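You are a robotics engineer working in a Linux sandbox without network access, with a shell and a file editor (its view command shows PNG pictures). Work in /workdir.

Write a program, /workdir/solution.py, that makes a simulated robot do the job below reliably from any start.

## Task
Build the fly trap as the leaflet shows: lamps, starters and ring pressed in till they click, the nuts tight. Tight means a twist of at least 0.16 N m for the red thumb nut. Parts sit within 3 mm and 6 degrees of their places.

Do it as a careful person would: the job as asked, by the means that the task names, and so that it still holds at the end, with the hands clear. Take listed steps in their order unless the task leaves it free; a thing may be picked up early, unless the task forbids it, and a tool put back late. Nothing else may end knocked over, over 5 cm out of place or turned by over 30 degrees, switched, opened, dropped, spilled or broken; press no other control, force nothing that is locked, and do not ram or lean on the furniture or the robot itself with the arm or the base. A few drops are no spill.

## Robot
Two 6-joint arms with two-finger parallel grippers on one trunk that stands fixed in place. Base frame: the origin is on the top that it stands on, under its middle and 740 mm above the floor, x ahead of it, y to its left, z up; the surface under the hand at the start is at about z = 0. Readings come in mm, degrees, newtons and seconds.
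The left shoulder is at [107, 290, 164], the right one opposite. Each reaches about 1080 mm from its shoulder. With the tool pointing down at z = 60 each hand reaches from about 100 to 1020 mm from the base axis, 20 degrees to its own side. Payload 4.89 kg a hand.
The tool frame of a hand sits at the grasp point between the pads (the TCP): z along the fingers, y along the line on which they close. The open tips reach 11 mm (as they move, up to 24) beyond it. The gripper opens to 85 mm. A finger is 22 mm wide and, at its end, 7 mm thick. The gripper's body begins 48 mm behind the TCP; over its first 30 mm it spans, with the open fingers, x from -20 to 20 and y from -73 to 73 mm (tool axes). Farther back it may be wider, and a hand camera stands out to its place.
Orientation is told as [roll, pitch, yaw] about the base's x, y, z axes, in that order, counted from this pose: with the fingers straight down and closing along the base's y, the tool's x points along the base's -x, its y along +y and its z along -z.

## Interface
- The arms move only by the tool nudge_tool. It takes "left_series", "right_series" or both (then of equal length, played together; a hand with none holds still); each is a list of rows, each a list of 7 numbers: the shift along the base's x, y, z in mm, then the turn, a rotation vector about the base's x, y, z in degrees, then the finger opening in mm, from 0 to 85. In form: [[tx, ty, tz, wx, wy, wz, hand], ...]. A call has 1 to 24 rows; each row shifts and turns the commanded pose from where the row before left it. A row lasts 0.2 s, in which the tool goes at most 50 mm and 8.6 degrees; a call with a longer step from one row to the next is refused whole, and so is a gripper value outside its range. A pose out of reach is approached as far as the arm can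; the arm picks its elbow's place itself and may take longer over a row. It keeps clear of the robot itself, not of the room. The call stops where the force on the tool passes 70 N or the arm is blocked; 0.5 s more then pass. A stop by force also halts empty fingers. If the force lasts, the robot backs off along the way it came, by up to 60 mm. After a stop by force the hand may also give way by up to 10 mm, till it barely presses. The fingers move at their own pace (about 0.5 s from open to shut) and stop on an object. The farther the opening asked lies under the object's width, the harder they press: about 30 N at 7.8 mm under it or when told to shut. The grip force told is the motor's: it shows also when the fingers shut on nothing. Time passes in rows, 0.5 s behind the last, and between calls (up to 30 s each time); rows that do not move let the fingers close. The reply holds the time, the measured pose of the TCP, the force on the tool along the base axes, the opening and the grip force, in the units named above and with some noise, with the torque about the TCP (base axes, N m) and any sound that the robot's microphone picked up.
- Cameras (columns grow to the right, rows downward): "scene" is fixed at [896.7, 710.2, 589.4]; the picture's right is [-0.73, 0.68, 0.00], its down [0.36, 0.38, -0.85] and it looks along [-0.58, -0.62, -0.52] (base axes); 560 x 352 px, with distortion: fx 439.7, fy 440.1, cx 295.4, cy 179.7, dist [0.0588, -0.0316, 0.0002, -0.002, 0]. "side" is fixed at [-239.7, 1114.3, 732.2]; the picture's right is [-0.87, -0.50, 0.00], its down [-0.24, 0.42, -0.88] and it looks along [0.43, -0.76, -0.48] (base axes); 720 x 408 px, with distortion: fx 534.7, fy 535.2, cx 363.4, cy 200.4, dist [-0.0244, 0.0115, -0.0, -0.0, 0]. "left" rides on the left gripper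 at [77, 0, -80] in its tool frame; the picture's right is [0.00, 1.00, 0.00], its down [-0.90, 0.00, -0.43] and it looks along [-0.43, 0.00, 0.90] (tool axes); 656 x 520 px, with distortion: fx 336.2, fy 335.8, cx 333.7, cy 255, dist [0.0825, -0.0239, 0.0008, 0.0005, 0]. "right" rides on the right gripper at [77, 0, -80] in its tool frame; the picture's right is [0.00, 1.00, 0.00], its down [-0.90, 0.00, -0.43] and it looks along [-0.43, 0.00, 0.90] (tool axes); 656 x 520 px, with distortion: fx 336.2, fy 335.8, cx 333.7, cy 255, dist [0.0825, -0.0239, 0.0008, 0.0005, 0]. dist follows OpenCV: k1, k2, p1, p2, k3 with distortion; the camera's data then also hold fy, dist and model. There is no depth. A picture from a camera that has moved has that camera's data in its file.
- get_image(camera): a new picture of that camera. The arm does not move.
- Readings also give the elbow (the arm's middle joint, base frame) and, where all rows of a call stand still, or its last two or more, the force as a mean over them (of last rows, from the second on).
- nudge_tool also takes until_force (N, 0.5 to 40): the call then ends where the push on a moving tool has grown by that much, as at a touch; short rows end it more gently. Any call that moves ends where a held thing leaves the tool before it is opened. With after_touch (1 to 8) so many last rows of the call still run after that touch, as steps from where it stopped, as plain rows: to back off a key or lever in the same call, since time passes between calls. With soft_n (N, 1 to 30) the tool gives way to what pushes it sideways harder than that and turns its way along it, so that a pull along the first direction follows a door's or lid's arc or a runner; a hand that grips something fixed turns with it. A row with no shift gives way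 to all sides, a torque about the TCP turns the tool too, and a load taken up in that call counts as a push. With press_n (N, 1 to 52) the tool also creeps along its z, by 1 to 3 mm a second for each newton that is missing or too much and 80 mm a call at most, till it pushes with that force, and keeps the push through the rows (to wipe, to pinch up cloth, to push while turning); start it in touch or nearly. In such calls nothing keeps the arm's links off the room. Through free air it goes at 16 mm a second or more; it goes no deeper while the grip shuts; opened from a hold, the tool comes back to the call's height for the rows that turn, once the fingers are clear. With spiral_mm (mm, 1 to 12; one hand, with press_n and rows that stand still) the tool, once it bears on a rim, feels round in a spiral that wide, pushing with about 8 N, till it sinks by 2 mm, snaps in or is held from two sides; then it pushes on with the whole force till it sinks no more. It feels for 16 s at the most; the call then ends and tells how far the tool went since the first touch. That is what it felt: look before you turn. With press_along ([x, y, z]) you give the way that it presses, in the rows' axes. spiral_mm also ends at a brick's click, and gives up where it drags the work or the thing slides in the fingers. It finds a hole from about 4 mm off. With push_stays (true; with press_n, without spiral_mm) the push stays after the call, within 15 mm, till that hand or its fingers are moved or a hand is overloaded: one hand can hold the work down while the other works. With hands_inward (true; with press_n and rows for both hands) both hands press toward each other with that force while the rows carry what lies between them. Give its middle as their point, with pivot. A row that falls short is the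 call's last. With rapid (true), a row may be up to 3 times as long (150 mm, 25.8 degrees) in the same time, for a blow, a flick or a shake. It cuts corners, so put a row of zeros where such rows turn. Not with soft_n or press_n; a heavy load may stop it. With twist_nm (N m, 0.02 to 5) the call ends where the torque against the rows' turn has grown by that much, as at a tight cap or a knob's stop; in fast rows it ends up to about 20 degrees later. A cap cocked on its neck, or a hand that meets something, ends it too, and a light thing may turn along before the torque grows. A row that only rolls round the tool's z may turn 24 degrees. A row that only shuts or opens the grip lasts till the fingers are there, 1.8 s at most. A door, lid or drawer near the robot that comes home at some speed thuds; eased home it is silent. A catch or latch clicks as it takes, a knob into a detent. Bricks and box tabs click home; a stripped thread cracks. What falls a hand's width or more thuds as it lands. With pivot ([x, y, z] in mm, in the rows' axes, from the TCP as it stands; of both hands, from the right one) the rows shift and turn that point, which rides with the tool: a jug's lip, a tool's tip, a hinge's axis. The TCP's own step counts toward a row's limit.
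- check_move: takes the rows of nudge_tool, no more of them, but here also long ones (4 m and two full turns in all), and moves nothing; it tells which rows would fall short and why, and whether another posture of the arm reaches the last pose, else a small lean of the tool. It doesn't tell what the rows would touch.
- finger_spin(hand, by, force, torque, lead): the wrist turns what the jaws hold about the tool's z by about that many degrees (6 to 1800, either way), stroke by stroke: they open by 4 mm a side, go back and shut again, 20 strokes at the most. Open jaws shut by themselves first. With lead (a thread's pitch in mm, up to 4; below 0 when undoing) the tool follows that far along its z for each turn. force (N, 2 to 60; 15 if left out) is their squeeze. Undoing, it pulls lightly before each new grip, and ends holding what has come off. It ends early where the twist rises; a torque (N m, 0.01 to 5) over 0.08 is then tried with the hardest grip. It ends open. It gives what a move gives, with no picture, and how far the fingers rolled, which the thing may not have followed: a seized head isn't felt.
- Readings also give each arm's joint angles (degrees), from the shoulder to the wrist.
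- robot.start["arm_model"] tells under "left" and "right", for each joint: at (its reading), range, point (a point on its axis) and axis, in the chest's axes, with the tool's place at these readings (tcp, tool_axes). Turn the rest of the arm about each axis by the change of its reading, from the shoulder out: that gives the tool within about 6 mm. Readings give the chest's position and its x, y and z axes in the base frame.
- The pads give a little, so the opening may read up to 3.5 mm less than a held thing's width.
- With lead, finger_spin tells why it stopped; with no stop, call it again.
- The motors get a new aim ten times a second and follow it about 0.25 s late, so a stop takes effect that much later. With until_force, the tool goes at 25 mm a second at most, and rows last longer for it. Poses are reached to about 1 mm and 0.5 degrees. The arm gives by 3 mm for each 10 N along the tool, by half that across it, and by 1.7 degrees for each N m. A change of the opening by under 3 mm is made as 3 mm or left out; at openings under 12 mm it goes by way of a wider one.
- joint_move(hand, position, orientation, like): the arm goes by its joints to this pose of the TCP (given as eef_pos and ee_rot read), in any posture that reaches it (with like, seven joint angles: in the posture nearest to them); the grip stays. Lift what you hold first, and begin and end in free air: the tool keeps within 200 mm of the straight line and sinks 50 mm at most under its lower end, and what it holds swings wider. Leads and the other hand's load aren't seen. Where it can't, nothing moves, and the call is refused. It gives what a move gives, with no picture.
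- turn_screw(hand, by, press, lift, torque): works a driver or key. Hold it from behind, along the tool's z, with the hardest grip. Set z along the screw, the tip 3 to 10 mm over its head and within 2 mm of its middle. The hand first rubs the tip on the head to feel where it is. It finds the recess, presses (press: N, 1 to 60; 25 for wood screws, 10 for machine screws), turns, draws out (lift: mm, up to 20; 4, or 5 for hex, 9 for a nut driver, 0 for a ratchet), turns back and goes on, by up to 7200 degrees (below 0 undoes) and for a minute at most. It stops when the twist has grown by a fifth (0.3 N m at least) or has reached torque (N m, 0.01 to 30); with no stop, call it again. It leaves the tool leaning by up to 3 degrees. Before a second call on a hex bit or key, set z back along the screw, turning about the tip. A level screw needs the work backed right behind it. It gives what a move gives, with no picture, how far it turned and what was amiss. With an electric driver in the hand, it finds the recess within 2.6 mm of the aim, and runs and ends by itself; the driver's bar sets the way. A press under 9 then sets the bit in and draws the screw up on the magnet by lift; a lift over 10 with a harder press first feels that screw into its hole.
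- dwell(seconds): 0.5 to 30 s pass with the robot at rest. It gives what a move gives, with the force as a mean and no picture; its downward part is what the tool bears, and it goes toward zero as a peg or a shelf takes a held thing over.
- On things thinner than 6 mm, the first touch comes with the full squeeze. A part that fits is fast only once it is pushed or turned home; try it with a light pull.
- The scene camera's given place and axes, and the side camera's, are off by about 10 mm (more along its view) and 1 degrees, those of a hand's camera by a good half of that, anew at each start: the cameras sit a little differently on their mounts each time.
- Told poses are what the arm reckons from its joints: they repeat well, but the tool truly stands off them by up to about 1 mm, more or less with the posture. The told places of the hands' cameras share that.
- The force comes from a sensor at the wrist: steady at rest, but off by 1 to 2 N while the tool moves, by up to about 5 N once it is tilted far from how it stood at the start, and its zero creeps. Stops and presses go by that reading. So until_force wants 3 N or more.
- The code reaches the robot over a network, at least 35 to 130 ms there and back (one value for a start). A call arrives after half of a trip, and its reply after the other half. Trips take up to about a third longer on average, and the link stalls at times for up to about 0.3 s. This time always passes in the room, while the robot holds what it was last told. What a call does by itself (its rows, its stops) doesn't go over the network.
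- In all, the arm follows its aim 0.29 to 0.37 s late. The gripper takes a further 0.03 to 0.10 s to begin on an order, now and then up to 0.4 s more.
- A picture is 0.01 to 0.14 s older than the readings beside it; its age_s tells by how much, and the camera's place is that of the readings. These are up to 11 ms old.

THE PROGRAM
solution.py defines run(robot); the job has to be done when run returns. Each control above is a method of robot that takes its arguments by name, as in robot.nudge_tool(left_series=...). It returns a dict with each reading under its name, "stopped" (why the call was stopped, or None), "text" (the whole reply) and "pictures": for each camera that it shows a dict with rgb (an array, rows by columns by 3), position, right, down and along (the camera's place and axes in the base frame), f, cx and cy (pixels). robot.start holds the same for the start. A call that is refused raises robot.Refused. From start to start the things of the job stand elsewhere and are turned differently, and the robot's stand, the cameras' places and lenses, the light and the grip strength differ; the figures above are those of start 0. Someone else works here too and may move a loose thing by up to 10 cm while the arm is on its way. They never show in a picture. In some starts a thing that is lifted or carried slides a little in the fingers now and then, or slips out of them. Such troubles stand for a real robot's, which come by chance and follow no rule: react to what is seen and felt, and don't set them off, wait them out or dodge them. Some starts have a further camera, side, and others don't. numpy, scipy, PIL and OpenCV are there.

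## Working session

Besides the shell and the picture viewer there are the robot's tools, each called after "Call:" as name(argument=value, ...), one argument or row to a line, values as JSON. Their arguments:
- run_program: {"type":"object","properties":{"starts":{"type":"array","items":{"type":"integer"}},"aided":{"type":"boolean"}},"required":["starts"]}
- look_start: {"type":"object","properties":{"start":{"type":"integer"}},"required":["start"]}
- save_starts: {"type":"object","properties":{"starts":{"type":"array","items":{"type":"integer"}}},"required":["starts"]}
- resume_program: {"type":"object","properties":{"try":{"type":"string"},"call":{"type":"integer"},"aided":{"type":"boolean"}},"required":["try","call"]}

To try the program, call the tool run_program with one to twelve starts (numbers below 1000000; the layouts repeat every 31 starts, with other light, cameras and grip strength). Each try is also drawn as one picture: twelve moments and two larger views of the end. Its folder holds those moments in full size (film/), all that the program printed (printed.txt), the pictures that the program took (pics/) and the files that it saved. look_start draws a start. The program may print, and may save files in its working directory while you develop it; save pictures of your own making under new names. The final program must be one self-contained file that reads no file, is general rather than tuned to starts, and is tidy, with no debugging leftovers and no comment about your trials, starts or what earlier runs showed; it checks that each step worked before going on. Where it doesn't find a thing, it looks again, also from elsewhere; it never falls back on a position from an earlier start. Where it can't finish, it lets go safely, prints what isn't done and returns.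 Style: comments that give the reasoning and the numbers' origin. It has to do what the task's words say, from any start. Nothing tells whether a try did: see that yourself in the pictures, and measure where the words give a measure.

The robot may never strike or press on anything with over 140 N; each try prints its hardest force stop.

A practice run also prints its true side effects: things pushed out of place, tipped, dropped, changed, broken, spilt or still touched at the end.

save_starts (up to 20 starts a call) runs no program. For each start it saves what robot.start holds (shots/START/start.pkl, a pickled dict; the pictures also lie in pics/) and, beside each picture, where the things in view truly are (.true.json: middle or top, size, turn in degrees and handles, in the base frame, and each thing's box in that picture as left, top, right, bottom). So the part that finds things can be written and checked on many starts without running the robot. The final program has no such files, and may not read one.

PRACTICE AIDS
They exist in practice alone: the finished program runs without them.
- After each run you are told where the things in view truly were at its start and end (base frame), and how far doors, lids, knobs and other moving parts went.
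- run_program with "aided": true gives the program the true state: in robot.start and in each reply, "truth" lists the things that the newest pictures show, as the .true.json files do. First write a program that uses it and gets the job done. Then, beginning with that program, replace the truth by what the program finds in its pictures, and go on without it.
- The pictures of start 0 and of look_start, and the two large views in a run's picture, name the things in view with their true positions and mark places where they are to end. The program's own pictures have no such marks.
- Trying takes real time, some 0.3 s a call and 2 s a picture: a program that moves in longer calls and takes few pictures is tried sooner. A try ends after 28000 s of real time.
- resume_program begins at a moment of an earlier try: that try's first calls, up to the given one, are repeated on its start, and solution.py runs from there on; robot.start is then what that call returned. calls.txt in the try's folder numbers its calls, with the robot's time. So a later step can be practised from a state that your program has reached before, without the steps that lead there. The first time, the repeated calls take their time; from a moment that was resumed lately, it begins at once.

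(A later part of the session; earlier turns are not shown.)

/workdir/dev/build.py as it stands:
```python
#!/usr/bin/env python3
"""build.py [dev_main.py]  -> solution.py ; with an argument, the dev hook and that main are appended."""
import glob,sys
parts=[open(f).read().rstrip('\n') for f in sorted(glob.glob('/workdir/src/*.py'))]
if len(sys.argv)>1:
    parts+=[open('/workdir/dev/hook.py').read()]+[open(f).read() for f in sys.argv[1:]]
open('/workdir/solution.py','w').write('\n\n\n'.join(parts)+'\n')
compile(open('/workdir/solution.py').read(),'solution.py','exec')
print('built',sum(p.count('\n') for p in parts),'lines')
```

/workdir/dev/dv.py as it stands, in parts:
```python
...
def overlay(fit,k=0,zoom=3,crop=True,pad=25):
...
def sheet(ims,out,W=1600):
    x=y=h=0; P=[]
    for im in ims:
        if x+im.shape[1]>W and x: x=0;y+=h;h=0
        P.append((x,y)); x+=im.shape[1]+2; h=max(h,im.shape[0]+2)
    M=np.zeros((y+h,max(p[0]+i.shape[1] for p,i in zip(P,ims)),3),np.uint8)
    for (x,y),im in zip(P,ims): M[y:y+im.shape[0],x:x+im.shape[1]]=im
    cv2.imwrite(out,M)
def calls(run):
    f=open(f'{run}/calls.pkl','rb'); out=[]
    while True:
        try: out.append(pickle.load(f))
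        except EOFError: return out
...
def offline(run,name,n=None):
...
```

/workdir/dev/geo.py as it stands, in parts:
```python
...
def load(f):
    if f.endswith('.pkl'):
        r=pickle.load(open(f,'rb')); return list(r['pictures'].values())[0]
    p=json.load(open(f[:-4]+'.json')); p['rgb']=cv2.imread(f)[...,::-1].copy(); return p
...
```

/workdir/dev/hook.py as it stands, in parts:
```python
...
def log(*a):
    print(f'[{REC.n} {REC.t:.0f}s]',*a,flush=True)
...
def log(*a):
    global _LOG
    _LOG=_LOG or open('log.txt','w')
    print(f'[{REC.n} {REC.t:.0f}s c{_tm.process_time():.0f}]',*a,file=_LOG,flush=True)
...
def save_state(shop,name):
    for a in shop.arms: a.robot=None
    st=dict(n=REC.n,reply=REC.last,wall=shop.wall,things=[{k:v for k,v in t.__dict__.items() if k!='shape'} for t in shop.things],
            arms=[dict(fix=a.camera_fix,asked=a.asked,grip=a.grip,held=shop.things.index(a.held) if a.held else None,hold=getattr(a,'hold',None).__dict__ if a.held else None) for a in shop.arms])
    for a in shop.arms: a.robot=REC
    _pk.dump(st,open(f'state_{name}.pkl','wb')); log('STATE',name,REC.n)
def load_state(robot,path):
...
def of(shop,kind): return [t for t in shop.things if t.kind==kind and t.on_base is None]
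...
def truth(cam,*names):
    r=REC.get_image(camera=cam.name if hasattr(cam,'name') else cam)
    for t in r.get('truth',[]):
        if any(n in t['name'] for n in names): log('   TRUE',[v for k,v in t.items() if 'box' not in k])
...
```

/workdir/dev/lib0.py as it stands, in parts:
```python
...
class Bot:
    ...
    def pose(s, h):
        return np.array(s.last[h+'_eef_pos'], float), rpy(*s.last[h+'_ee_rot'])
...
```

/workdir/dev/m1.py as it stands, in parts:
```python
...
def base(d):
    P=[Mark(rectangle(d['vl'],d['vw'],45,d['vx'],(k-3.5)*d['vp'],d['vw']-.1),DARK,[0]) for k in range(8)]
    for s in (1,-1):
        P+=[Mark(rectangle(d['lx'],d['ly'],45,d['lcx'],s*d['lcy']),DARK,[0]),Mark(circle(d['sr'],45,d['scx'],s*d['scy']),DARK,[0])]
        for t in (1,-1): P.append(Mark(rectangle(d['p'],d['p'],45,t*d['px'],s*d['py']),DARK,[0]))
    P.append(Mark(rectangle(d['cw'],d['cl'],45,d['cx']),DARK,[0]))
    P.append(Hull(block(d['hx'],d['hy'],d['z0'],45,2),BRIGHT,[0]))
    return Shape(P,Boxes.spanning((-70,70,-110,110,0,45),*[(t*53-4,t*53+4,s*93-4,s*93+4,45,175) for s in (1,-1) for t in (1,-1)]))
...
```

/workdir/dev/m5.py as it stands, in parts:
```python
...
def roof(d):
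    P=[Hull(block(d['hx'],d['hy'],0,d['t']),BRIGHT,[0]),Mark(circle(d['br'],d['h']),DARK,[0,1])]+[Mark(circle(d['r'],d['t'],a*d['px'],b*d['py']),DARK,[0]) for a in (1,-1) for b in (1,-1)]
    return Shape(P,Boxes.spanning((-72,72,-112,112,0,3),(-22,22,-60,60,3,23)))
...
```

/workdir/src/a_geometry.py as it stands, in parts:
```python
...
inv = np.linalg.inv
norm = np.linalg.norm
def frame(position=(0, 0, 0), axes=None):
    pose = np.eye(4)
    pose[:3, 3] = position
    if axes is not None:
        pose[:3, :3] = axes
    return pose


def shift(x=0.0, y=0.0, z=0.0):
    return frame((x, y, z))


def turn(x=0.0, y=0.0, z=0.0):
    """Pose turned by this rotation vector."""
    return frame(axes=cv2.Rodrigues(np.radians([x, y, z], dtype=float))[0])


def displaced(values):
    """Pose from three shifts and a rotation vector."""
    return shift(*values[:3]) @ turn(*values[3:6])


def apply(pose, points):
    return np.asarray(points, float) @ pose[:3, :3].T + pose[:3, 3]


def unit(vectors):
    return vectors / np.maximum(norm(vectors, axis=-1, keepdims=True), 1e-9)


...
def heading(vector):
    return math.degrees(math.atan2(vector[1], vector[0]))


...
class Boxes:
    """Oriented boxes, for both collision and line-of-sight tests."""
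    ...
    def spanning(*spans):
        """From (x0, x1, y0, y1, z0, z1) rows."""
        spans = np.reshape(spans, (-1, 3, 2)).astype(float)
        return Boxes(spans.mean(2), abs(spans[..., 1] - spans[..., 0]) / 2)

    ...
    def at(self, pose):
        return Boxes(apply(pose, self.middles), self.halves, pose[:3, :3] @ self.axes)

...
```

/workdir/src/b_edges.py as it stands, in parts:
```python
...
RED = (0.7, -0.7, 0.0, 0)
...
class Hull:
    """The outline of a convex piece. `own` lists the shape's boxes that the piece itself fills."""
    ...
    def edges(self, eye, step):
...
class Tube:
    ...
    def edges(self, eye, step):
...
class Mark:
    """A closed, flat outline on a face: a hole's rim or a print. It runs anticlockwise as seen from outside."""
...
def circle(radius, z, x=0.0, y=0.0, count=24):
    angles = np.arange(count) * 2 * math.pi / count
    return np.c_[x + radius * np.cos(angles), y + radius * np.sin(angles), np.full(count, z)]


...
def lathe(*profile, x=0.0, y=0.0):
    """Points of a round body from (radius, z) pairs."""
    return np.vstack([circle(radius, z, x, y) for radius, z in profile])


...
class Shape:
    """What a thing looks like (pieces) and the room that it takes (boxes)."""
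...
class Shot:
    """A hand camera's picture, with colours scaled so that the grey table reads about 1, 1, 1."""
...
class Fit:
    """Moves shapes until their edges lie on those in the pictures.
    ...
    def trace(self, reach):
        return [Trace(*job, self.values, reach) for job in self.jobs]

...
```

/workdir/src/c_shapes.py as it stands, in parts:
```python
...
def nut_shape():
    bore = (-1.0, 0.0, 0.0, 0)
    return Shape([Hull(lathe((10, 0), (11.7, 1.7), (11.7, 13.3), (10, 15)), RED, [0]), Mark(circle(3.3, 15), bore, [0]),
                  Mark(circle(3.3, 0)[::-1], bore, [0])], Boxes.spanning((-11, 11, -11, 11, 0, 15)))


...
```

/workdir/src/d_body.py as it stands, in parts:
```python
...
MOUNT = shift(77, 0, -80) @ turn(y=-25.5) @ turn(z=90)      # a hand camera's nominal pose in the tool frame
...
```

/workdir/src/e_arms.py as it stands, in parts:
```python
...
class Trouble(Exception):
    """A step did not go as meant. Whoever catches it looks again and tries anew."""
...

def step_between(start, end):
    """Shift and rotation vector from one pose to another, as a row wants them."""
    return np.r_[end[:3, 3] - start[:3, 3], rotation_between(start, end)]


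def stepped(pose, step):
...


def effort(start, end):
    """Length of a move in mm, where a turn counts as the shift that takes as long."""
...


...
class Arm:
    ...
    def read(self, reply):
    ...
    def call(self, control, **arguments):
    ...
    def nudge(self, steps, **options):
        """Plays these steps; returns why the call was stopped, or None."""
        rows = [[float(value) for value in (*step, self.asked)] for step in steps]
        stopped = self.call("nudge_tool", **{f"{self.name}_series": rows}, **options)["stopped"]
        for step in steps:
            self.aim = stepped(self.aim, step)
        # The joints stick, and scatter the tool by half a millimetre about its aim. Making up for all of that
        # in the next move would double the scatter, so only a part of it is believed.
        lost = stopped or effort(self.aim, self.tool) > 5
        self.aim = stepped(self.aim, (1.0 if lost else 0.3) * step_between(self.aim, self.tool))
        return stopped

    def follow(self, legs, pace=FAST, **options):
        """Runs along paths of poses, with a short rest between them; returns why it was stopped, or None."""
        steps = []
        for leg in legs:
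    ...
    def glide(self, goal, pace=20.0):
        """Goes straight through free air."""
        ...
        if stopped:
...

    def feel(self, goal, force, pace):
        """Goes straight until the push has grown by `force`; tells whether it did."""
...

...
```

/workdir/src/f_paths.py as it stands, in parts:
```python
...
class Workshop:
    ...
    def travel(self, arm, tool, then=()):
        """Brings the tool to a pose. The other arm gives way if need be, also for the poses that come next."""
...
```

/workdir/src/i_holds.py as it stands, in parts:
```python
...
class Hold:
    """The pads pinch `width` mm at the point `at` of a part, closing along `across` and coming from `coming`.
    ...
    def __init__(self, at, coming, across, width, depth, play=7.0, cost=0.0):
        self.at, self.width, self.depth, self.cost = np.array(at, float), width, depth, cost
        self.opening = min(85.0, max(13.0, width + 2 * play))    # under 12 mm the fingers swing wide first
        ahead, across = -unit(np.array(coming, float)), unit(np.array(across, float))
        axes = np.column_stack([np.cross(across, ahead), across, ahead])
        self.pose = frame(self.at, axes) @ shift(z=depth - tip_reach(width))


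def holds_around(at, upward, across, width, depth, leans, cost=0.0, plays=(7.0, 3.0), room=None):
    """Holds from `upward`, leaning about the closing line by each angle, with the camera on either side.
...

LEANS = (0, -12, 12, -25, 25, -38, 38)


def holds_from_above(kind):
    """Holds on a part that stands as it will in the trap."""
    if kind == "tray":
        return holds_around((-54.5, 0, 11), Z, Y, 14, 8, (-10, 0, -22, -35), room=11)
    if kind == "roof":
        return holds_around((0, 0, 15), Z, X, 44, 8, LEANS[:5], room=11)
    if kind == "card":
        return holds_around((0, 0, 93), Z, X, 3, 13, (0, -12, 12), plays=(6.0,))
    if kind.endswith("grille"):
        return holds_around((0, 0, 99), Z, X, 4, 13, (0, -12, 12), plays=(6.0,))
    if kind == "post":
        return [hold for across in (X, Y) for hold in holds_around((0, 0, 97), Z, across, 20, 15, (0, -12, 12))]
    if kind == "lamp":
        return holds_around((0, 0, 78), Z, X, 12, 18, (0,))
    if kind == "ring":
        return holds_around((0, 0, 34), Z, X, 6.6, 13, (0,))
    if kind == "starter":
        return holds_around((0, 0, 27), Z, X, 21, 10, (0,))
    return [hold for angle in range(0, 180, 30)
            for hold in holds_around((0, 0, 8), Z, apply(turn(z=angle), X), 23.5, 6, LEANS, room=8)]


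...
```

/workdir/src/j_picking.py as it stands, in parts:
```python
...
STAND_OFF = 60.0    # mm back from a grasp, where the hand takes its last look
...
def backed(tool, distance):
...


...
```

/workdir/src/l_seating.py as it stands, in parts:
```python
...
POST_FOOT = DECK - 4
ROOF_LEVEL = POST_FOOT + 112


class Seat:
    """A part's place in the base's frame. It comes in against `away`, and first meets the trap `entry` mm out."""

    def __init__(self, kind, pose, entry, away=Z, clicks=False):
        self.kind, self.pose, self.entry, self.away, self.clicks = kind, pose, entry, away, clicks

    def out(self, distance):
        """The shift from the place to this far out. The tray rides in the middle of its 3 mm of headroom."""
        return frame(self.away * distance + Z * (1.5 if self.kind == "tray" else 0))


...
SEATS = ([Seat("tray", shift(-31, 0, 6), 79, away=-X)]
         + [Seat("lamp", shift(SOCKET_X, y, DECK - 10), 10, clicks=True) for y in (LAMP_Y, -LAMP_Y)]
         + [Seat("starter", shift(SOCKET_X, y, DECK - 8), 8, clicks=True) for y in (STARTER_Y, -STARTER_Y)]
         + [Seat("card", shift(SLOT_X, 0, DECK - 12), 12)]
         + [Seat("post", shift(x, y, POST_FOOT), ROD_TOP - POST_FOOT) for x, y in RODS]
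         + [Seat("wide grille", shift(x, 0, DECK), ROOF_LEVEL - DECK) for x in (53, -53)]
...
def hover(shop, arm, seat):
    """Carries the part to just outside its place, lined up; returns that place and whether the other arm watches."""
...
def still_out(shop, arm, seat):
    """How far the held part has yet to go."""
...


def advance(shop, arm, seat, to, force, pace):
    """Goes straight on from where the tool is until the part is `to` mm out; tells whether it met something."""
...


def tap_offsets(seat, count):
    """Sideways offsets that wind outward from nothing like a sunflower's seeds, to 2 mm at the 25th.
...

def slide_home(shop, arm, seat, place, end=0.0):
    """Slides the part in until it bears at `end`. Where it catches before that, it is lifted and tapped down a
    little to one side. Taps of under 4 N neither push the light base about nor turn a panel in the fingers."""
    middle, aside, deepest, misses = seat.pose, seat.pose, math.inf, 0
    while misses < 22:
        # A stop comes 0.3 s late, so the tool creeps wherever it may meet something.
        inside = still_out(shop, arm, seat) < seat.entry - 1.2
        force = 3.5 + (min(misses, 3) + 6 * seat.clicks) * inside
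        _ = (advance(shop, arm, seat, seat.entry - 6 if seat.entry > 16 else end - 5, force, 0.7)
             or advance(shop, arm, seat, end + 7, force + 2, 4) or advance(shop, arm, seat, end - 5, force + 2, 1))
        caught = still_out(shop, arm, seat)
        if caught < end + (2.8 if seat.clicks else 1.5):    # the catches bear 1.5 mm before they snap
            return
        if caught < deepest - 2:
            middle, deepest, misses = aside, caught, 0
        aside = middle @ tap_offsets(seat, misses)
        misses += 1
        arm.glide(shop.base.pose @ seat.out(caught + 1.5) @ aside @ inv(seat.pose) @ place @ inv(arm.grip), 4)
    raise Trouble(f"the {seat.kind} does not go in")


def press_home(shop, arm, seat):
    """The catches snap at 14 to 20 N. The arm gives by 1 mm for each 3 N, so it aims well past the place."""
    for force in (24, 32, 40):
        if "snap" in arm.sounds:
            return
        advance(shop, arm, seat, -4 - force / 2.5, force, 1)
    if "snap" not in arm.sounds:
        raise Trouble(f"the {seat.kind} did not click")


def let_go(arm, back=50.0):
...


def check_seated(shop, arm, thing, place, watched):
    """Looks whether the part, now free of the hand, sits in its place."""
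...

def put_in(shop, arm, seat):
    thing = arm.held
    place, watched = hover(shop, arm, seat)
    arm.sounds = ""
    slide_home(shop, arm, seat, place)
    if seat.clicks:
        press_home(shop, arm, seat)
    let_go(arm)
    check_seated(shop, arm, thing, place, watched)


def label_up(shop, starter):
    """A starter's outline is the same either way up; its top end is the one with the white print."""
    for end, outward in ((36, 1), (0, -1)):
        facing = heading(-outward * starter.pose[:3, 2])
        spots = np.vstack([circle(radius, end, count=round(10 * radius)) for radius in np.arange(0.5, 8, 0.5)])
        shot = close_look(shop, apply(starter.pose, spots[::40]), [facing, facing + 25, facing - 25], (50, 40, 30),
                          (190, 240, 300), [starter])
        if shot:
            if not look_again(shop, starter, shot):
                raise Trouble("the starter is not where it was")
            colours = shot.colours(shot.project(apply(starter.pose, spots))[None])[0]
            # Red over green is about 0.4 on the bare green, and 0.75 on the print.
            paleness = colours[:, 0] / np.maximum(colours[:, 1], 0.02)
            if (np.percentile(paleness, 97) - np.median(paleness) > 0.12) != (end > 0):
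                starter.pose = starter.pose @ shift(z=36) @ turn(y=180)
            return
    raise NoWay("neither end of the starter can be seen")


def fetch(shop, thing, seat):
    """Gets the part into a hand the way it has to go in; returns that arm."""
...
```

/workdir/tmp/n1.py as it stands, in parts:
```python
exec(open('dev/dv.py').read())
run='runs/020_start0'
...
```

```bash
cd /workdir
python - <<'EOF'
p='src/l_seating.py'; s=open(p).read()
old=s[s.index("def slide_home"):s.index("def press_home")]
new='''def slide_home(shop, arm, seat, place):
    """Slides the part in until it bears. Where it catches before that, it is lifted and tapped down a little to
    one side. Taps of under 4 N neither push the light trap about much nor turn a panel in the fingers."""
    middle, aside, deepest, misses = seat.pose, seat.pose, math.inf, 0
    while misses < 14:
        inside, free = still_out(shop, arm, seat) < seat.entry - 1.2, arm.force
        force = 3.5 + (min(misses, 3) + 6 * seat.clicks) * inside
        # A stop comes 0.3 s late, so the tool creeps wherever it may meet something.
        stages = [(seat.entry - 6, force, 0.7), (seat.bears + 7, force + 2, 4), (seat.bears - 5, force + 2, 1)]
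        for to, limit, pace in stages if seat.entry > 16 else [(seat.bears - 5, force, 0.7)]:
            if advance(shop, arm, seat, to, limit, pace):
                break
        caught = still_out(shop, arm, seat)
        if caught < seat.bears + 1.4:
            return
        if caught < deepest - 2:
            middle, deepest, misses = aside, caught, 0
        # A chamfer pushes the part toward the hole; under 1.5 N that is lost in the sensor's noise.
        push = shop.base.pose[:3, :3].T @ (arm.force - free)
        push -= seat.away * (push @ seat.away)
        if norm(push) > 1.5:
            middle = aside = frame(0.5 * unit(push)) @ aside
        else:
            aside = middle @ tap_offsets(seat, misses)
        misses += 1
        arm.glide(shop.base.pose @ seat.out(caught + 1.5) @ aside @ inv(seat.pose) @ place @ inv(arm.grip), 4)
    raise Trouble(f"the {seat.kind} does not go in")


'''
s=s.replace(old,new)
old=s[s.index("class Seat:"):s.index("    def out(self")]
new='''class Seat:
    """A part's place in the base's frame. It comes in against `away`, first meets the trap `entry` mm out,
    and slides freely until it `bears` that far out: on its seat, on a catch or on the thread."""

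    def __init__(self, kind, pose, entry, away=Z, clicks=False):
        self.kind, self.pose, self.entry, self.away, self.clicks = kind, pose, entry, away, clicks
        self.bears = 7.0 if kind == "nut" else 1.4 if clicks else 0.1

'''
s=s.replace(old,new)
old=s[s.index("def put_in"):s.index("def label_up")]
new='''def tighten(shop, arm, nut):
    """Spins a nut that sits on its rod down the six turns to the roof. It counts as tight once the wrist has met
    the twist and a second try from a fresh grip has gained nothing."""
    above = frame(apply(nut.pose, (0, 0, 0))) @ turn(z=heading(arm.tool[:3, 1]))
    hold = Hold(NUT_PINCH, Z, X, 23.5, 4)
    if effort(arm.tool, above @ hold.pose) > 15:    # it was held askew, and the wrist only spins about its own axis
        let_go(arm)
        shop.travel(arm, backed(above @ hold.pose, STAND_OFF))
        arm.glide(backed(above @ hold.pose, 28))
        arm.feel(above @ hold.pose, 6, 4)
    arm.held, arm.asked = None, hold.opening
    for _ in range(6):
        reply = arm.call("finger_spin", hand=arm.name, by=1800, lead=PITCH, force=15, torque=TIGHT)
        arm.aim = arm.tool
        if reply["stopped"] and "twist" not in reply["stopped"]:
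            raise Trouble(f"the nut could not be spun: {reply['stopped']}")
        if reply["stopped"] and reply["fingers rolled"] < 20:
            arm.glide(backed(arm.tool, 50), 10)
            return
    raise Trouble("the nut does not come tight")


def put_in(shop, arm, seat):
    thing = arm.held
    place, watched = hover(shop, arm, seat)
    arm.sounds = ""
    slide_home(shop, arm, seat, place)
    if seat.clicks:
        press_home(shop, arm, seat)
    if seat.kind == "nut":
        tighten(shop, arm, thing)
    else:
        let_go(arm)
    check_seated(shop, arm, thing, place, watched)


'''
s=s.replace(old,new)
s=s.replace('''ROOF_LEVEL = POST_FOOT + 112
''','''ROOF_LEVEL = POST_FOOT + 112
PITCH = 1.0     # mm, of the M6 rods
TIGHT = 0.25    # N m: the 0.16 asked for, plus twice what the wrist's reading may be off
''')
open(p,'w').write(s)
p='src/i_holds.py'; s=open(p).read()
s=s.replace('''holds_around((0, 0, 8), Z, apply(turn(z=angle), X), 23.5, 6, LEANS, room=8)]''','''holds_around(NUT_PINCH, Z, apply(turn(z=angle), X), 23.5, 4, LEANS, room=8)]''')
s=s.replace('''LEANS = (0, -12, 12, -25, 25, -38, 38)
''','''LEANS = (0, -12, 12, -25, 25, -38, 38)
NUT_PINCH = (0, 0, 8)
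''')
open(p,'w').write(s)
EOF
cat > dev/x6.py <<'EOF'
@guarded
def run(robot):
    shop=load_state(robot,'022_start0/state_nut_tight.pkl'); arm=shop.left; nut=arm.held; arm.held=None; arm.asked=37.5
    arm.glide(backed(arm.tool,50),10); check_seated(shop,arm,nut,SEATS[15].pose,True)
    for k,seat in list(enumerate(SEATS))[16:]:
        log('SEAT',k,seat.kind)
        try:
            arm=fetch(shop,of(shop,seat.kind)[0],seat)
            save_state(shop,f'held{k}')
            put_in(shop,arm,seat)
        except Trouble:
            save_state(shop,'trouble'); raise
        truth(arm,seat.kind.split()[-1]); save_state(shop,f'done{k}')
EOF
python dev/build.py dev/x6.py
```

```text
built 1970 lines
```

Call:
resume_program(
  try="022_start0",
  call=734,
  aided=true,
)

```text
start 0: the program ran to its end; ended at 1619 s after 56 calls; force stops 0; side effects: ft nut is still touched; picture: runs/023_start0/film.png
truly, at the start (base frame, mm): wide grille middle [483.0, 280.0, 59.0], turned -90.0 degrees; narrow grille middle [411.0, 341.0, 59.0], turned -90.0 degrees; wide grille middle [519.0, 280.0, 59.0], turned -90.0 degrees; narrow grille middle [411.0, 219.0, 59.0], turned -90.0 degrees; yellow trap card middle [447.0, 280.0, 59.0], turned -90.0 degrees; grooved post middle [347.0, 362.0, 72.0], turned -96.0 degrees; grooved post middle [343.0, 327.0, 72.0], turned -96.0 degrees; grooved post middle [340.0, 291.0, 72.0], turned -96.0 degrees; grooved post middle [336.0, 255.0, 72.0], turned -96.0 degrees; fly trap roof middle [438.0, -331.0, 12.0], turned -97.0 degrees; orange catch tray middle [183.0, -118.0, 10.0], turned -110.0 degrees; blue lamp middle [382.0, 473.0, 8.0], turned 118.0 degrees; lamp starter middle [241.0, 363.0,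 11.0], turned -93.0 degrees; blue lamp middle [607.0, 285.0, 8.0], turned -172.0 degrees; lamp starter middle [535.0, 24.0, 11.0], turned 163.0 degrees; red thumb nut middle [229.0, -443.0, 8.0], turned -57.0 degrees
truly, at the end (base frame, mm): wide grille middle [428.0, 0.0, 98.0], turned -90.0 degrees; narrow grille middle [374.0, 93.0, 98.0], turned 0.0 degrees; wide grille middle [323.0, -1.0, 98.0], turned -90.0 degrees; narrow grille middle [375.0, -92.0, 98.0], turned -180.0 degrees; yellow trap card middle [403.0, -1.0, 86.0], turned -90.0 degrees; grooved post middle [322.0, -93.0, 97.0], turned 91.0 degrees; grooved post middle [322.0, 93.0, 97.0], turned -89.0 degrees; grooved post middle [428.0, -93.0, 97.0], turned 179.0 degrees; grooved post middle [428.0, 93.0, 97.0], turned -180.0 degrees; fly trap roof middle [375.0, 0.0, 165.0], turned 90.0 degrees; orange catch tray middle [331.0, 1.0, 16.0], turned -90.0 degrees; blue lamp middle [367.0, 27.0, 86.0], turned -90.0 degrees; lamp starter middle [367.0, 66.0, 55.0], turned -178.0 degrees; blue lamp middle [367.0, -27.0, 86.0], turned -90.0 degrees; lamp starter middle [367.0, -66.0, 55.0], turned -180.0 degrees; red thumb nut middle [428.0, 93.0, 165.0], turned -20.0 degrees
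```

```bash
cd /workdir; cut -c1-200 runs/023_start0/log.txt | grep -v 'fit_trap'
```

```text
[739 1354s c1]     fit_resting < check_seated [737, 739] [0.94 0.67] 140 [-0.33 -0.47  0.97  0.37 -0.2   0.16] +- [0.31 0.13 0.62 1.04 1.26 2.74]
[739 1354s c1] SEAT 16 nut
[743 1364s c2]     fit_resting < look_again [743] [1.] 77 [-0.15 -0.86  0.03 -0.    0.    5.67] +- [0.13 0.23 0.38 0.15 0.15 7.21]
[746 1366s c2]     fit_resting < look_again [746] [0.97] 78 [ 0.11 -0.02  0.03 -0.    0.    0.96] +- [0.12 0.22 0.38 0.15 0.15 5.82]
[750 1373s c2]   picked left 23.2 cost 0.0 F [-0.1  0.4  0.3]
[750 1373s c2] STATE held16 750
[756 1383s c3]     fit_held < line_up [754, 756] [0.75 0.64] 112 [-0.74  0.05  0.45  0.    0.09 -0.  ] +- [0.17 0.12 0.2  0.05 1.18 0.15]
[761 1387s c4]     fit_held < line_up [759, 761] [0.73 0.63] 111 [-0.04  0.04  0.06 -0.   -0.11 -0.  ] +- [0.17 0.12 0.21 0.05 1.19 0.15]
[762 1389s c4]   hover left watched True [ 52.77 -93.27 174.35  -0.12   0.25  60.04]
[763 1393s c4]    stop on way to 2: out 6.8 [ 53.31 -94.16 163.75  -0.12   0.25  60.04] F [ 0.49 -1.6   0.5 ]
[764 1455s c4]   > left finger_spin ['fingers rolled: 1060.0', 'strokes: 7']
[765 1514s c4]   > left finger_spin ['fingers rolled: 900.0', 'strokes: 6']
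[766 1547s c4]   > left finger_spin ['fingers rolled: 202.0', 'strokes: 4', 'stopped: the twist at the wrist rose to the torque asked for']
[767 1558s c4]   > left finger_spin ['fingers rolled: 0.0', 'strokes: 2', 'stopped: the twist at the wrist rose to the torque asked for']
[772 1562s c5]     fit_resting < check_seated [770, 772] [0.95 0.68] 138 [-0.3  -0.8   0.72 -0.19 -0.21 -0.04] +- [0.21 0.28 0.63 1.21 1.13 2.75]
[773 1562s c5]    TRUE ['red thumb nut', [428.0, 93.0, 165.0], [24.0, 24.0, 15.0], -20.0, 0, [158.0, 173.0]]
[773 1562s c5] STATE done16 773
[773 1562s c5] SEAT 17 nut
[779 1597s c22]     fit_resting < look_again [779] [0.75] 79 [-0.03 -1.17  0.05  0.    0.    0.86] +- [0.3  0.5  0.38 0.15 0.15 8.52]
[783 1603s c22]   picked left 24.0 cost 2.1 F [0.5 2.5 1.9]
[783 1603s c22] STATE held17 783
[790 1619s c23]     fit_held < line_up [788, 790] [0.19 0.63] 126 [-0.83  0.03 -0.39  0.    0.19 -0.  ] +- [0.25 0.17 0.28 0.05 1.24 0.15]
[790 1619s c23] STATE trouble 790
[790 1619s c23]  fn(robot)
         ~~^^^^^^^
  File "solution.py", line 2006, in run
    put_in(shop,arm,seat)
    ~~~~~~^^^^^^^^^^^^^^^
  File "solution.py", line 1827, in put_in
    place, watched = hover(shop, arm, seat)
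                     ~~~~~^^^^^^^^^^^^^^^^^
  File "solution.py", line 1981, in wrapper
    r=fn(*a,**k)
  File "solution.py", line 1719, in hover
    line_up(shop, arm, seat.out(seat.entry + 4) @ place, watched, shop.base)
    ~~~~~~~^^^^^^^^^^^^^^^^^^^^^^^^^^^^^^^^^^^^^^^^^^^^^^^^^^^^^^^^^^^^^^^^^
  File "solution.py", line 1641, in line_up
    raise Trouble(f"the {arm.held.kind} does not sit in the hand as it should")
<run_path>.Trouble: the nut does not sit in the hand as it should
```

```bash
cd /workdir && ls -l --time-style=full-iso runs/023_start0/*.png runs/023_start0/*.pkl | awk '{print $7,$9}' | sort | sed 's/\.[0-9]* / /' | head -30; cat runs/023_start0/calls.txt | tail -12 | cut -c1-150; python - <<'EOF'
import cv2,numpy as np
r='/workdir/runs/023_start0/'
a=cv2.imread(r+'f0790_fit_held_788.jpg')
cv2.imwrite('/workdir/tmp/a.jpg',cv2.resize(a,None,fx=0.85,fy=0.85,interpolation=cv2.INTER_AREA))
EOF
```

```text
00:00:00 runs/023_start0/film.png
08:24:26 runs/023_start0/c0737_left.png
08:24:27 runs/023_start0/c0739_right.png
08:24:35 runs/023_start0/c0743_left.png
08:24:39 runs/023_start0/c0746_left.png
08:24:44 runs/023_start0/state_held16.pkl
08:24:55 runs/023_start0/c0754_left.png
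08:24:57 runs/023_start0/c0756_right.png
08:25:02 runs/023_start0/c0759_left.png
08:25:04 runs/023_start0/c0761_right.png
08:32:17 runs/023_start0/c0770_left.png
08:32:20 runs/023_start0/c0772_right.png
08:32:23 runs/023_start0/c0773_left.png
08:32:23 runs/023_start0/state_done16.pkl
08:33:05 runs/023_start0/c0779_left.png
08:33:14 runs/023_start0/state_held17.pkl
08:33:36 runs/023_start0/c0788_left.png
08:33:39 runs/023_start0/c0790_right.png
08:33:39 runs/023_start0/calls.pkl
08:33:39 runs/023_start0/shots.pkl
08:33:39 runs/023_start0/state_trouble.pkl
779 1596.7 s get_image
780 1598.1 s nudge_tool
781 1600.4 s nudge_tool
782 1601.6 s nudge_tool
783 1603.3 s nudge_tool
784 1608.3 s nudge_tool
785 1612.9 s nudge_tool
786 1616.2 s nudge_tool
787 1617.5 s nudge_tool
788 1617.5 s get_image
789 1618.7 s nudge_tool
790 1618.8 s get_image
```

View /workdir/tmp/a.jpg

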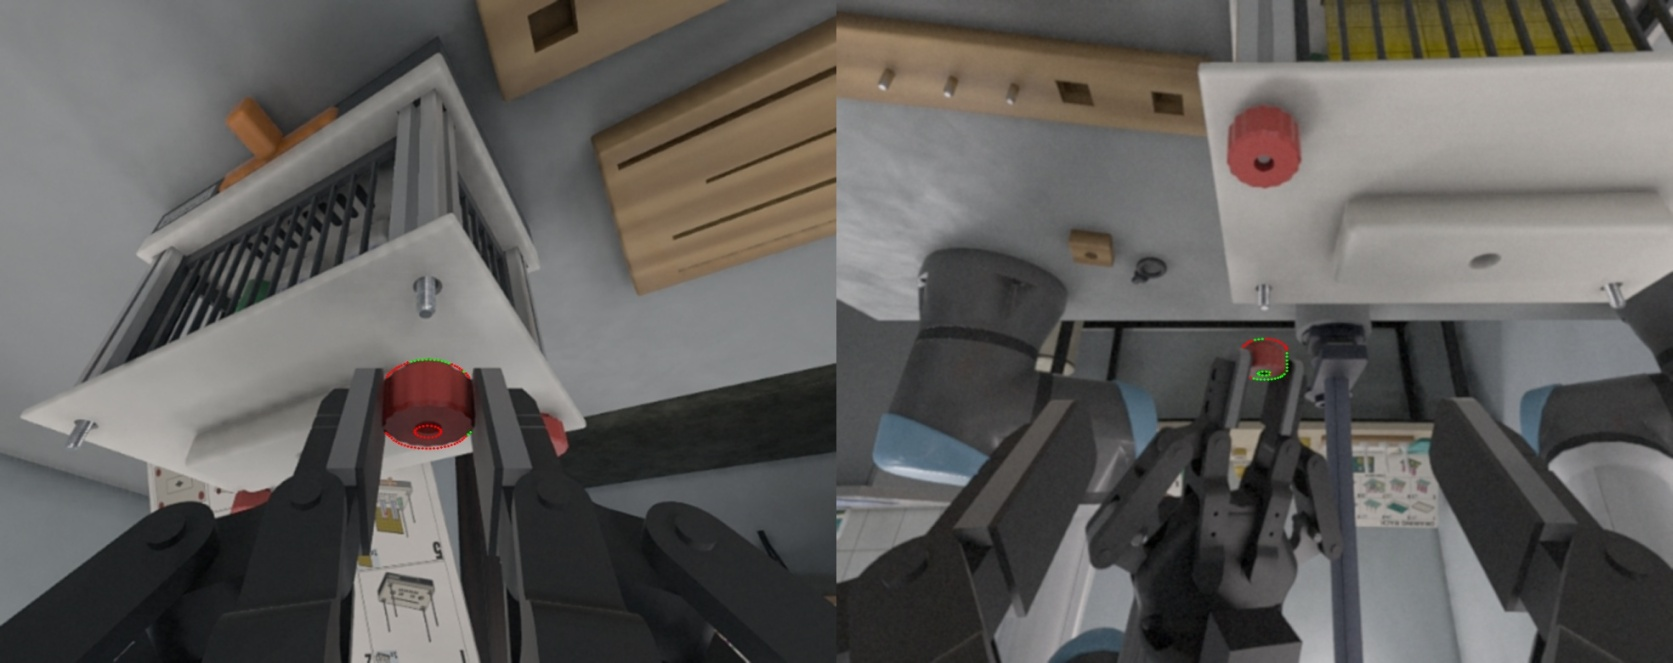

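```bash
cd /workdir && python - <<'EOF'
import cv2,numpy as np
r='runs/023_start0/'
def crop(f,x,y,w=45,k=6,g=0.6):
    a=cv2.imread(f)[max(0,y-w):y+w,max(0,x-w):x+w]
    a=np.clip((a/255.)**g*255,0,255).astype(np.uint8)
    return cv2.resize(a,(2*w*k,2*w*k),interpolation=cv2.INTER_CUBIC)
cv2.imwrite('tmp/a.jpg',np.hstack([crop(r+'c0788_left.png',335,318,48,5),crop(r+'c0790_right.png',336,280,24,10),crop(r+'c0790_right.png',335,115,40,6),crop(r+'c0772_right.png',335,240,40,6)]))
EOF
```

```text
(no output)
```

View /workdir/tmp/a.jpg

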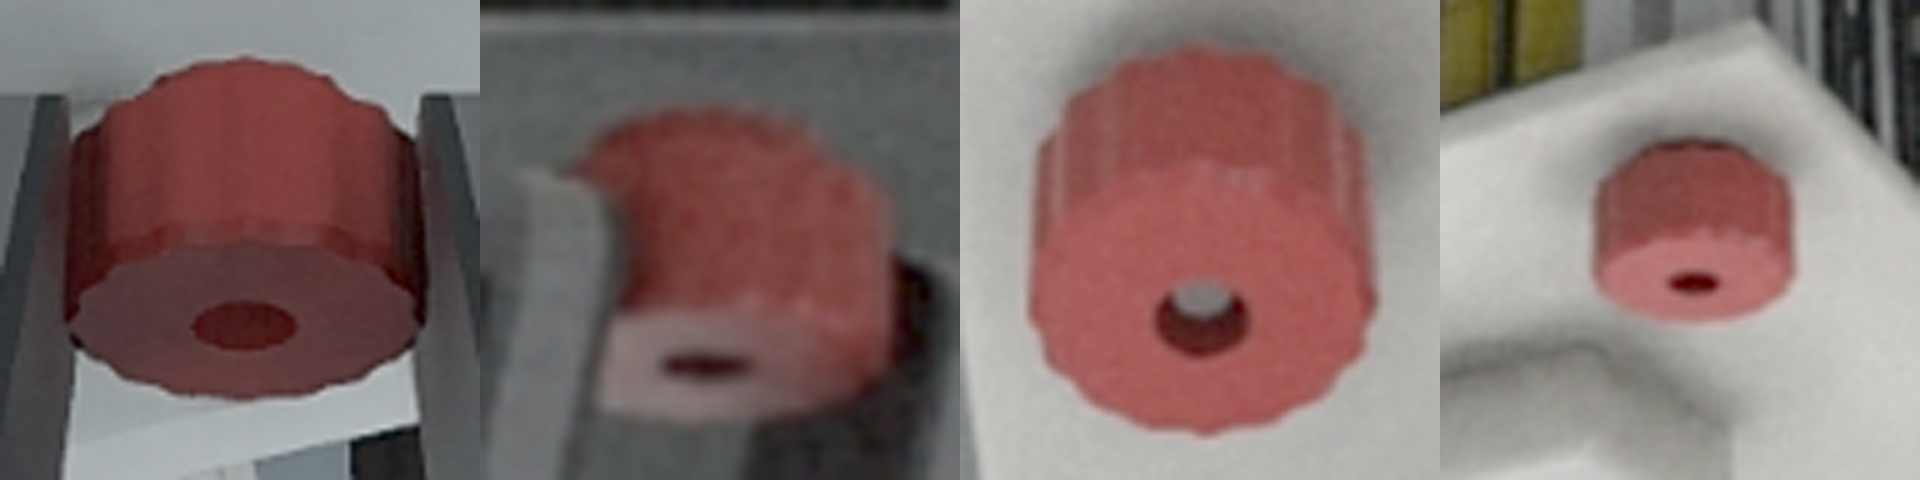

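```bash
cd /workdir && cat >> dev/dv.py <<'EOF'
def run_shots(run,state=None):
    """Calibrated shots of a run by call number (works for resumed runs too)."""
    run='/workdir/runs/'+run; C=calls(run)
    st=pickle.load(open(sorted(glob.glob(run+'/state_*.pkl'))[0],'rb')); fix=dict(zip(('left','right'),[a['fix'] for a in st['arms']]))
    L=pickle.load(open(f'{run}/shots.pkl','rb'))
    off=min(int(os.path.basename(f)[1:5]) for f in glob.glob(run+'/c[0-9]*.png'))-[k for k,c in enumerate(C) if c[2].get('pictures') and k][0]
    class Lazy(dict):
        def __missing__(s,m):
            n,h,tool,op,mm,hv,ax=[l for l in L if l[0]==m][0]
            p=dict(C[n-off][2]['pictures'][h]); p['rgb']=cv2.imread(f'{run}/c{n:04d}_{h}.png')[...,::-1].copy()
            t=Shot(p,tool@MOUNT@displaced(fix[h]),tool,op); t.robot=Boxes(mm,hv,ax); t.n=n; t.side=h; s[m]=t; return t
    S=Lazy(); S.numbers=[l[0] for l in L]; S.reply=lambda n: C[n-off][2]
    return S
EOF
cat > tmp/n2.py <<'EOF'
exec(open('dev/dv.py').read())
from scipy.optimize import minimize
S=run_shots('023_start0')
def held(name):
    sh=offline('023_start0',name); return sh.left.grip
g16,g17=held('held16'),held('held17')
sh=offline('023_start0','done16'); B=sh.base.pose
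items=[(S[746],shift(246.3,-312,0)),(S[754],S[754].tool@g16),(S[788],S[788].tool@g17),(S[790],S[788].tool@g17),(S[790],B@shift(53,-93,157)),(S[772],B@shift(53,-93,157))]
def shape(R,z0,c0,z1,c1):
    bore=(-1.,0,0,0)
    return Shape([Hull(lathe((R-c0,z0),(R,z0+c0),(R,z1-c1),(R-c1,z1)),RED,[0]),Mark(circle(3.3,z1),bore,[0])],Boxes.spanning((-11,11,-11,11,0,15)))
def res(f):
    t=f.trace(2.0)[0]; at,w=t.edges(1.3); return (np.minimum(at**2,2)*w).sum()/w.sum()
starts=[None]*6
def cost(p,show=False):
    s=shape(p[0],p[1],p[2],15,p[3]); tot=0; ims=[]
    for k,(shot,pose) in enumerate(items):
        seen=inv(shot.eye)
        f=Fit([(shot,s,lambda v:seen@frame(v)@pose,shot.robot.at(seen))],(3,3,3 if k>2 else .3),sweep=None if starts[k] is not None else {0:(3,.5),1:(3,.5)},start=starts[k])
        if starts[k] is None: starts[k]=f.values.copy()
        tot+=res(f)
        if show: print(k,round(f.share,2),f.values,round(res(f),2)); ims.append(overlay(f,zoom=5,pad=12))
    if show: sheet(ims,'tmp/a.jpg',1900)
    return tot
x0=np.array([11.7,1.0,0.8,1.0])
r=minimize(cost,x0,method='Nelder-Mead',options=dict(initial_simplex=x0+np.vstack([np.zeros(4),np.diag([-.2,.7,.5,.5])]),maxfev=90))
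print(r.x,r.fun); cost(r.x,True)
EOF
python tmp/n2.py
```

```text
[11.7  1.   0.8  1. ] nan
0 1.0 [-0.02  0.3  -0.  ] 0.19
1 0.49 [-0.32  0.18 -0.01] 0.51
2 0.38 [-0.38 -1.81 -0.01] 0.63
3 0.73 [-0.64  0.14  0.31] 0.27
4 0.0 [0. 0. 0.] nan
5 0.69 [-1.19 -0.16  0.8 ] 0.14/workdir/tmp/n2.py:13: RuntimeWarning: invalid value encountered in scalar divide
  t=f.trace(2.0)[0]; at,w=t.edges(1.3); return (np.minimum(at**2,2)*w).sum()/w.sum()
```

View /workdir/tmp/a.jpg

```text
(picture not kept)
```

```bash
cd /workdir && sed -i 's/(S\[790\],B@shift(53,-93,157))/(S[790],B@shift(53,93,157))/; s/x0=np.array(\[11.7,1.0,0.8,1.0\])/x0=np.array([11.6,2.0,0.8,1.0])/; s/sweep=None if starts\[k\] is not None else {0:(3,.5),1:(3,.5)}/sweep=None if starts[k] is not None or k<3 else {0:(3,.5),1:(3,.5)}/' tmp/n2.py && python tmp/n2.py
```

```text
[11.8   2.99  0.92  1.1 ] 0.899991684094734
0 1.0 [-0.05  0.42  0.02] 0.09
1 0.7 [-0.34  0.22  0.01] 0.32
2 0.56 [-0.18  0.2  -0.02] 0.22
3 0.78 [-0.32  0.24  0.39] 0.12
4 1.0 [-1.39 -0.19  1.07] 0.06
5 1.0 [-1.59  0.1   0.6 ] 0.09
```

View /workdir/tmp/a.jpg

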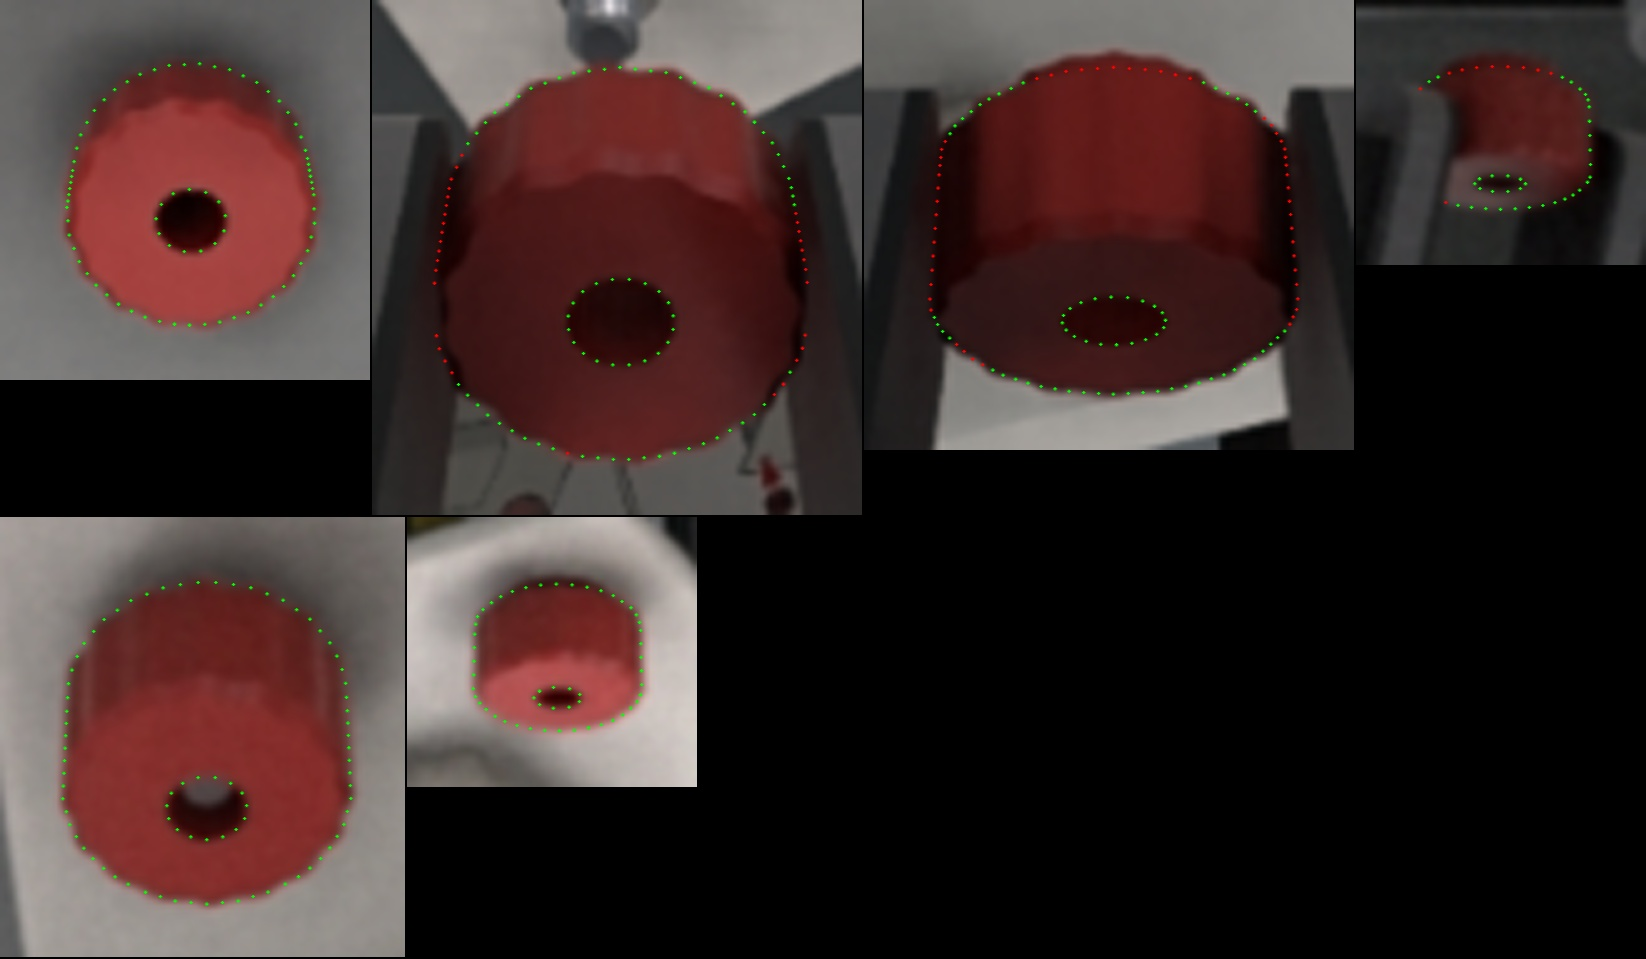

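```bash
cd /workdir && python - <<'EOF'
def edit(p,*pairs):
    s=open(p).read()
    for a,b in pairs:
        assert s.count(a)==1,(p,a,s.count(a))
        s=s.replace(a,b)
    open(p,'w').write(s)
def between(p,a,b):
    s=open(p).read(); return s[s.index(a):s.index(b)] if b else s[s.index(a):]
open('dev/ed.py','w').write('''def edit(p,*pairs):
    s=open(p).read()
    for a,b in pairs:
        assert s.count(a)==1,(p,a,s.count(a))
        s=s.replace(a,b)
    open(p,'w').write(s)
def between(p,a,b=None):
    s=open(p).read(); i=s.index(a); return s[i:s.index(b,i)] if b else s[i:]
''')
edit('src/c_shapes.py',("lathe((10, 0), (11.7, 1.7), (11.7, 13.3), (10, 15))","lathe((7.5, 0), (11.8, 4), (11.8, 13.9), (10.7, 15))"))
edit('src/e_arms.py',
('''def step_between(''','''class Gone(Trouble):
    """A thing is not where it was thought to be: it was moved, or it slipped out of the fingers."""

    def __init__(self, thing, why):
        super().__init__(f"the {thing.kind} {why}")
        self.thing = thing


def step_between('''),
('''        self.aim = stepped(self.aim, (1.0 if lost else 0.3) * step_between(self.aim, self.tool))
        return stopped
''','''        self.aim = stepped(self.aim, (1.0 if lost else 0.3) * step_between(self.aim, self.tool))
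        if self.held and self.opening < 0.4:
            thing, self.held = self.held, None
            raise Gone(thing, "slipped out of the fingers")
        return stopped
'''))
edit('src/i_holds.py',
('''        self.opening = min(85.0''','''        self.from_above = tuple(coming) @ Z > 0.78 if False else False
        self.opening = min(85.0'''))
edit('src/i_holds.py',('''        self.from_above = tuple(coming) @ Z > 0.78 if False else False
''',''))
EOF
grep -n "picked" runs/01[0-8]_start0/log.txt | cut -c1-110 | head -30; cat > tmp/q.py <<'EOF'
exec(open('dev/dv.py').read())
for run in ('020_start0',):
    C=calls('runs/'+run); print(C[7][2]['text'])
EOF
python tmp/q.py
```

```text
runs/011_start0/log.txt:2:[166 240s c1] picked left 35.9 [ 0.   0.  18.5] 0.0
runs/012_start0/log.txt:29:[230 347s c1] picked left 35.9 [ 0.   0.  18.5] 0.0
runs/014_start0/log.txt:7:[278 440s c1] picked right 21.3 [0. 0. 3.] 0.0
runs/014_start0/log.txt:45:[347 552s c5] picked left 21.3 [0. 0. 3.] 0.0
runs/015_start0/log.txt:4:[351 563s c1]   picked left 21.3 cost 0.0 F [-0.7 -0.2  0.3]
runs/015_start0/log.txt:27:[392 638s c4]   picked left 2.7 cost 0.0 F [-0.3 -0.5 -0.3]
runs/016_start0/log.txt:23:[430 699s c3]   picked right 20.0 cost 0.0 F [ 0.4 -0.3 -1.9]
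runs/017_start0/log.txt:21:[461 748s c2]   picked right 20.0 cost 0.0 F [ 0.8 -0.2 -1.4]
runs/017_start0/log.txt:41:[492 798s c4]   picked right 20.0 cost 0.0 F [ 1.1  0.4 -1.9]
runs/017_start0/log.txt:61:[523 848s c6]   picked left 20.0 cost 0.0 F [-0.5 -0.4 -1. ]
runs/017_start0/log.txt:81:[555 904s c8]   picked left 4.1 cost 0.0 F [-0.4  0.1  0.1]
runs/018_start0/log.txt:21:[585 953s c3]   picked left 4.1 cost 0.0 F [-0.1 -0.3  0. ]
runs/018_start0/log.txt:41:[614 998s c5]   picked left 4.1 cost 0.0 F [ 0.1 -0.3  0. ]
runs/018_start0/log.txt:61:[645 1048s c7]   picked right 4.1 cost 0.0 F [ 0.4 -0.3 -1.1]
runs/018_start0/log.txt:81:[675 1098s c9]   picked right 44.0 cost 0.0 F [ 0.5  0.3 -2.5]
time: 1151.7
left_eef_pos: [229.2, -443.8, 26.0]
left_ee_rot: [0.2, -0.1, -91.9]
left_ft_force: [0.2, 0.1, 0.7]
left_mean force: [0.23, -0.04, 0.68]
left_wrist_torque: [0.02, 0.04, 0.0]
left_opening: 24.0
left_gripper_force: 29.8
left_joint angles: [70.2, 64.9, 0.0, 36.3, 101.4, 90.2, -21.7]
left_elbow: [184.0, 54.9, 344.0]
right_eef_pos: [412.3, -345.7, 423.5]
right_ee_rot: [0.3, 0.1, 41.4]
right_ft_force: [0.6, 0.8, -0.7]
right_mean force: [0.69, 0.15, -0.59]
right_wrist_torque: [-0.11, 0.11, 0.01]
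right_opening: 57.5
right_gripper_force: 0.1
right_joint angles: [-10.0, -19.7, 0.0, 94.6, 74.6, 89.9, -51.4]
right_elbow: [-79.9, -388.0, 564.2]
left joints allow a turn about the tool's z of: [150.0, -50.0]
chest position: [0.1, 0.0, 164.0]
chest axes: [[1.0, 0.0, 0.0], [0.0, 1.0, 0.0], [0.0, 0.0, 1.0]]
```

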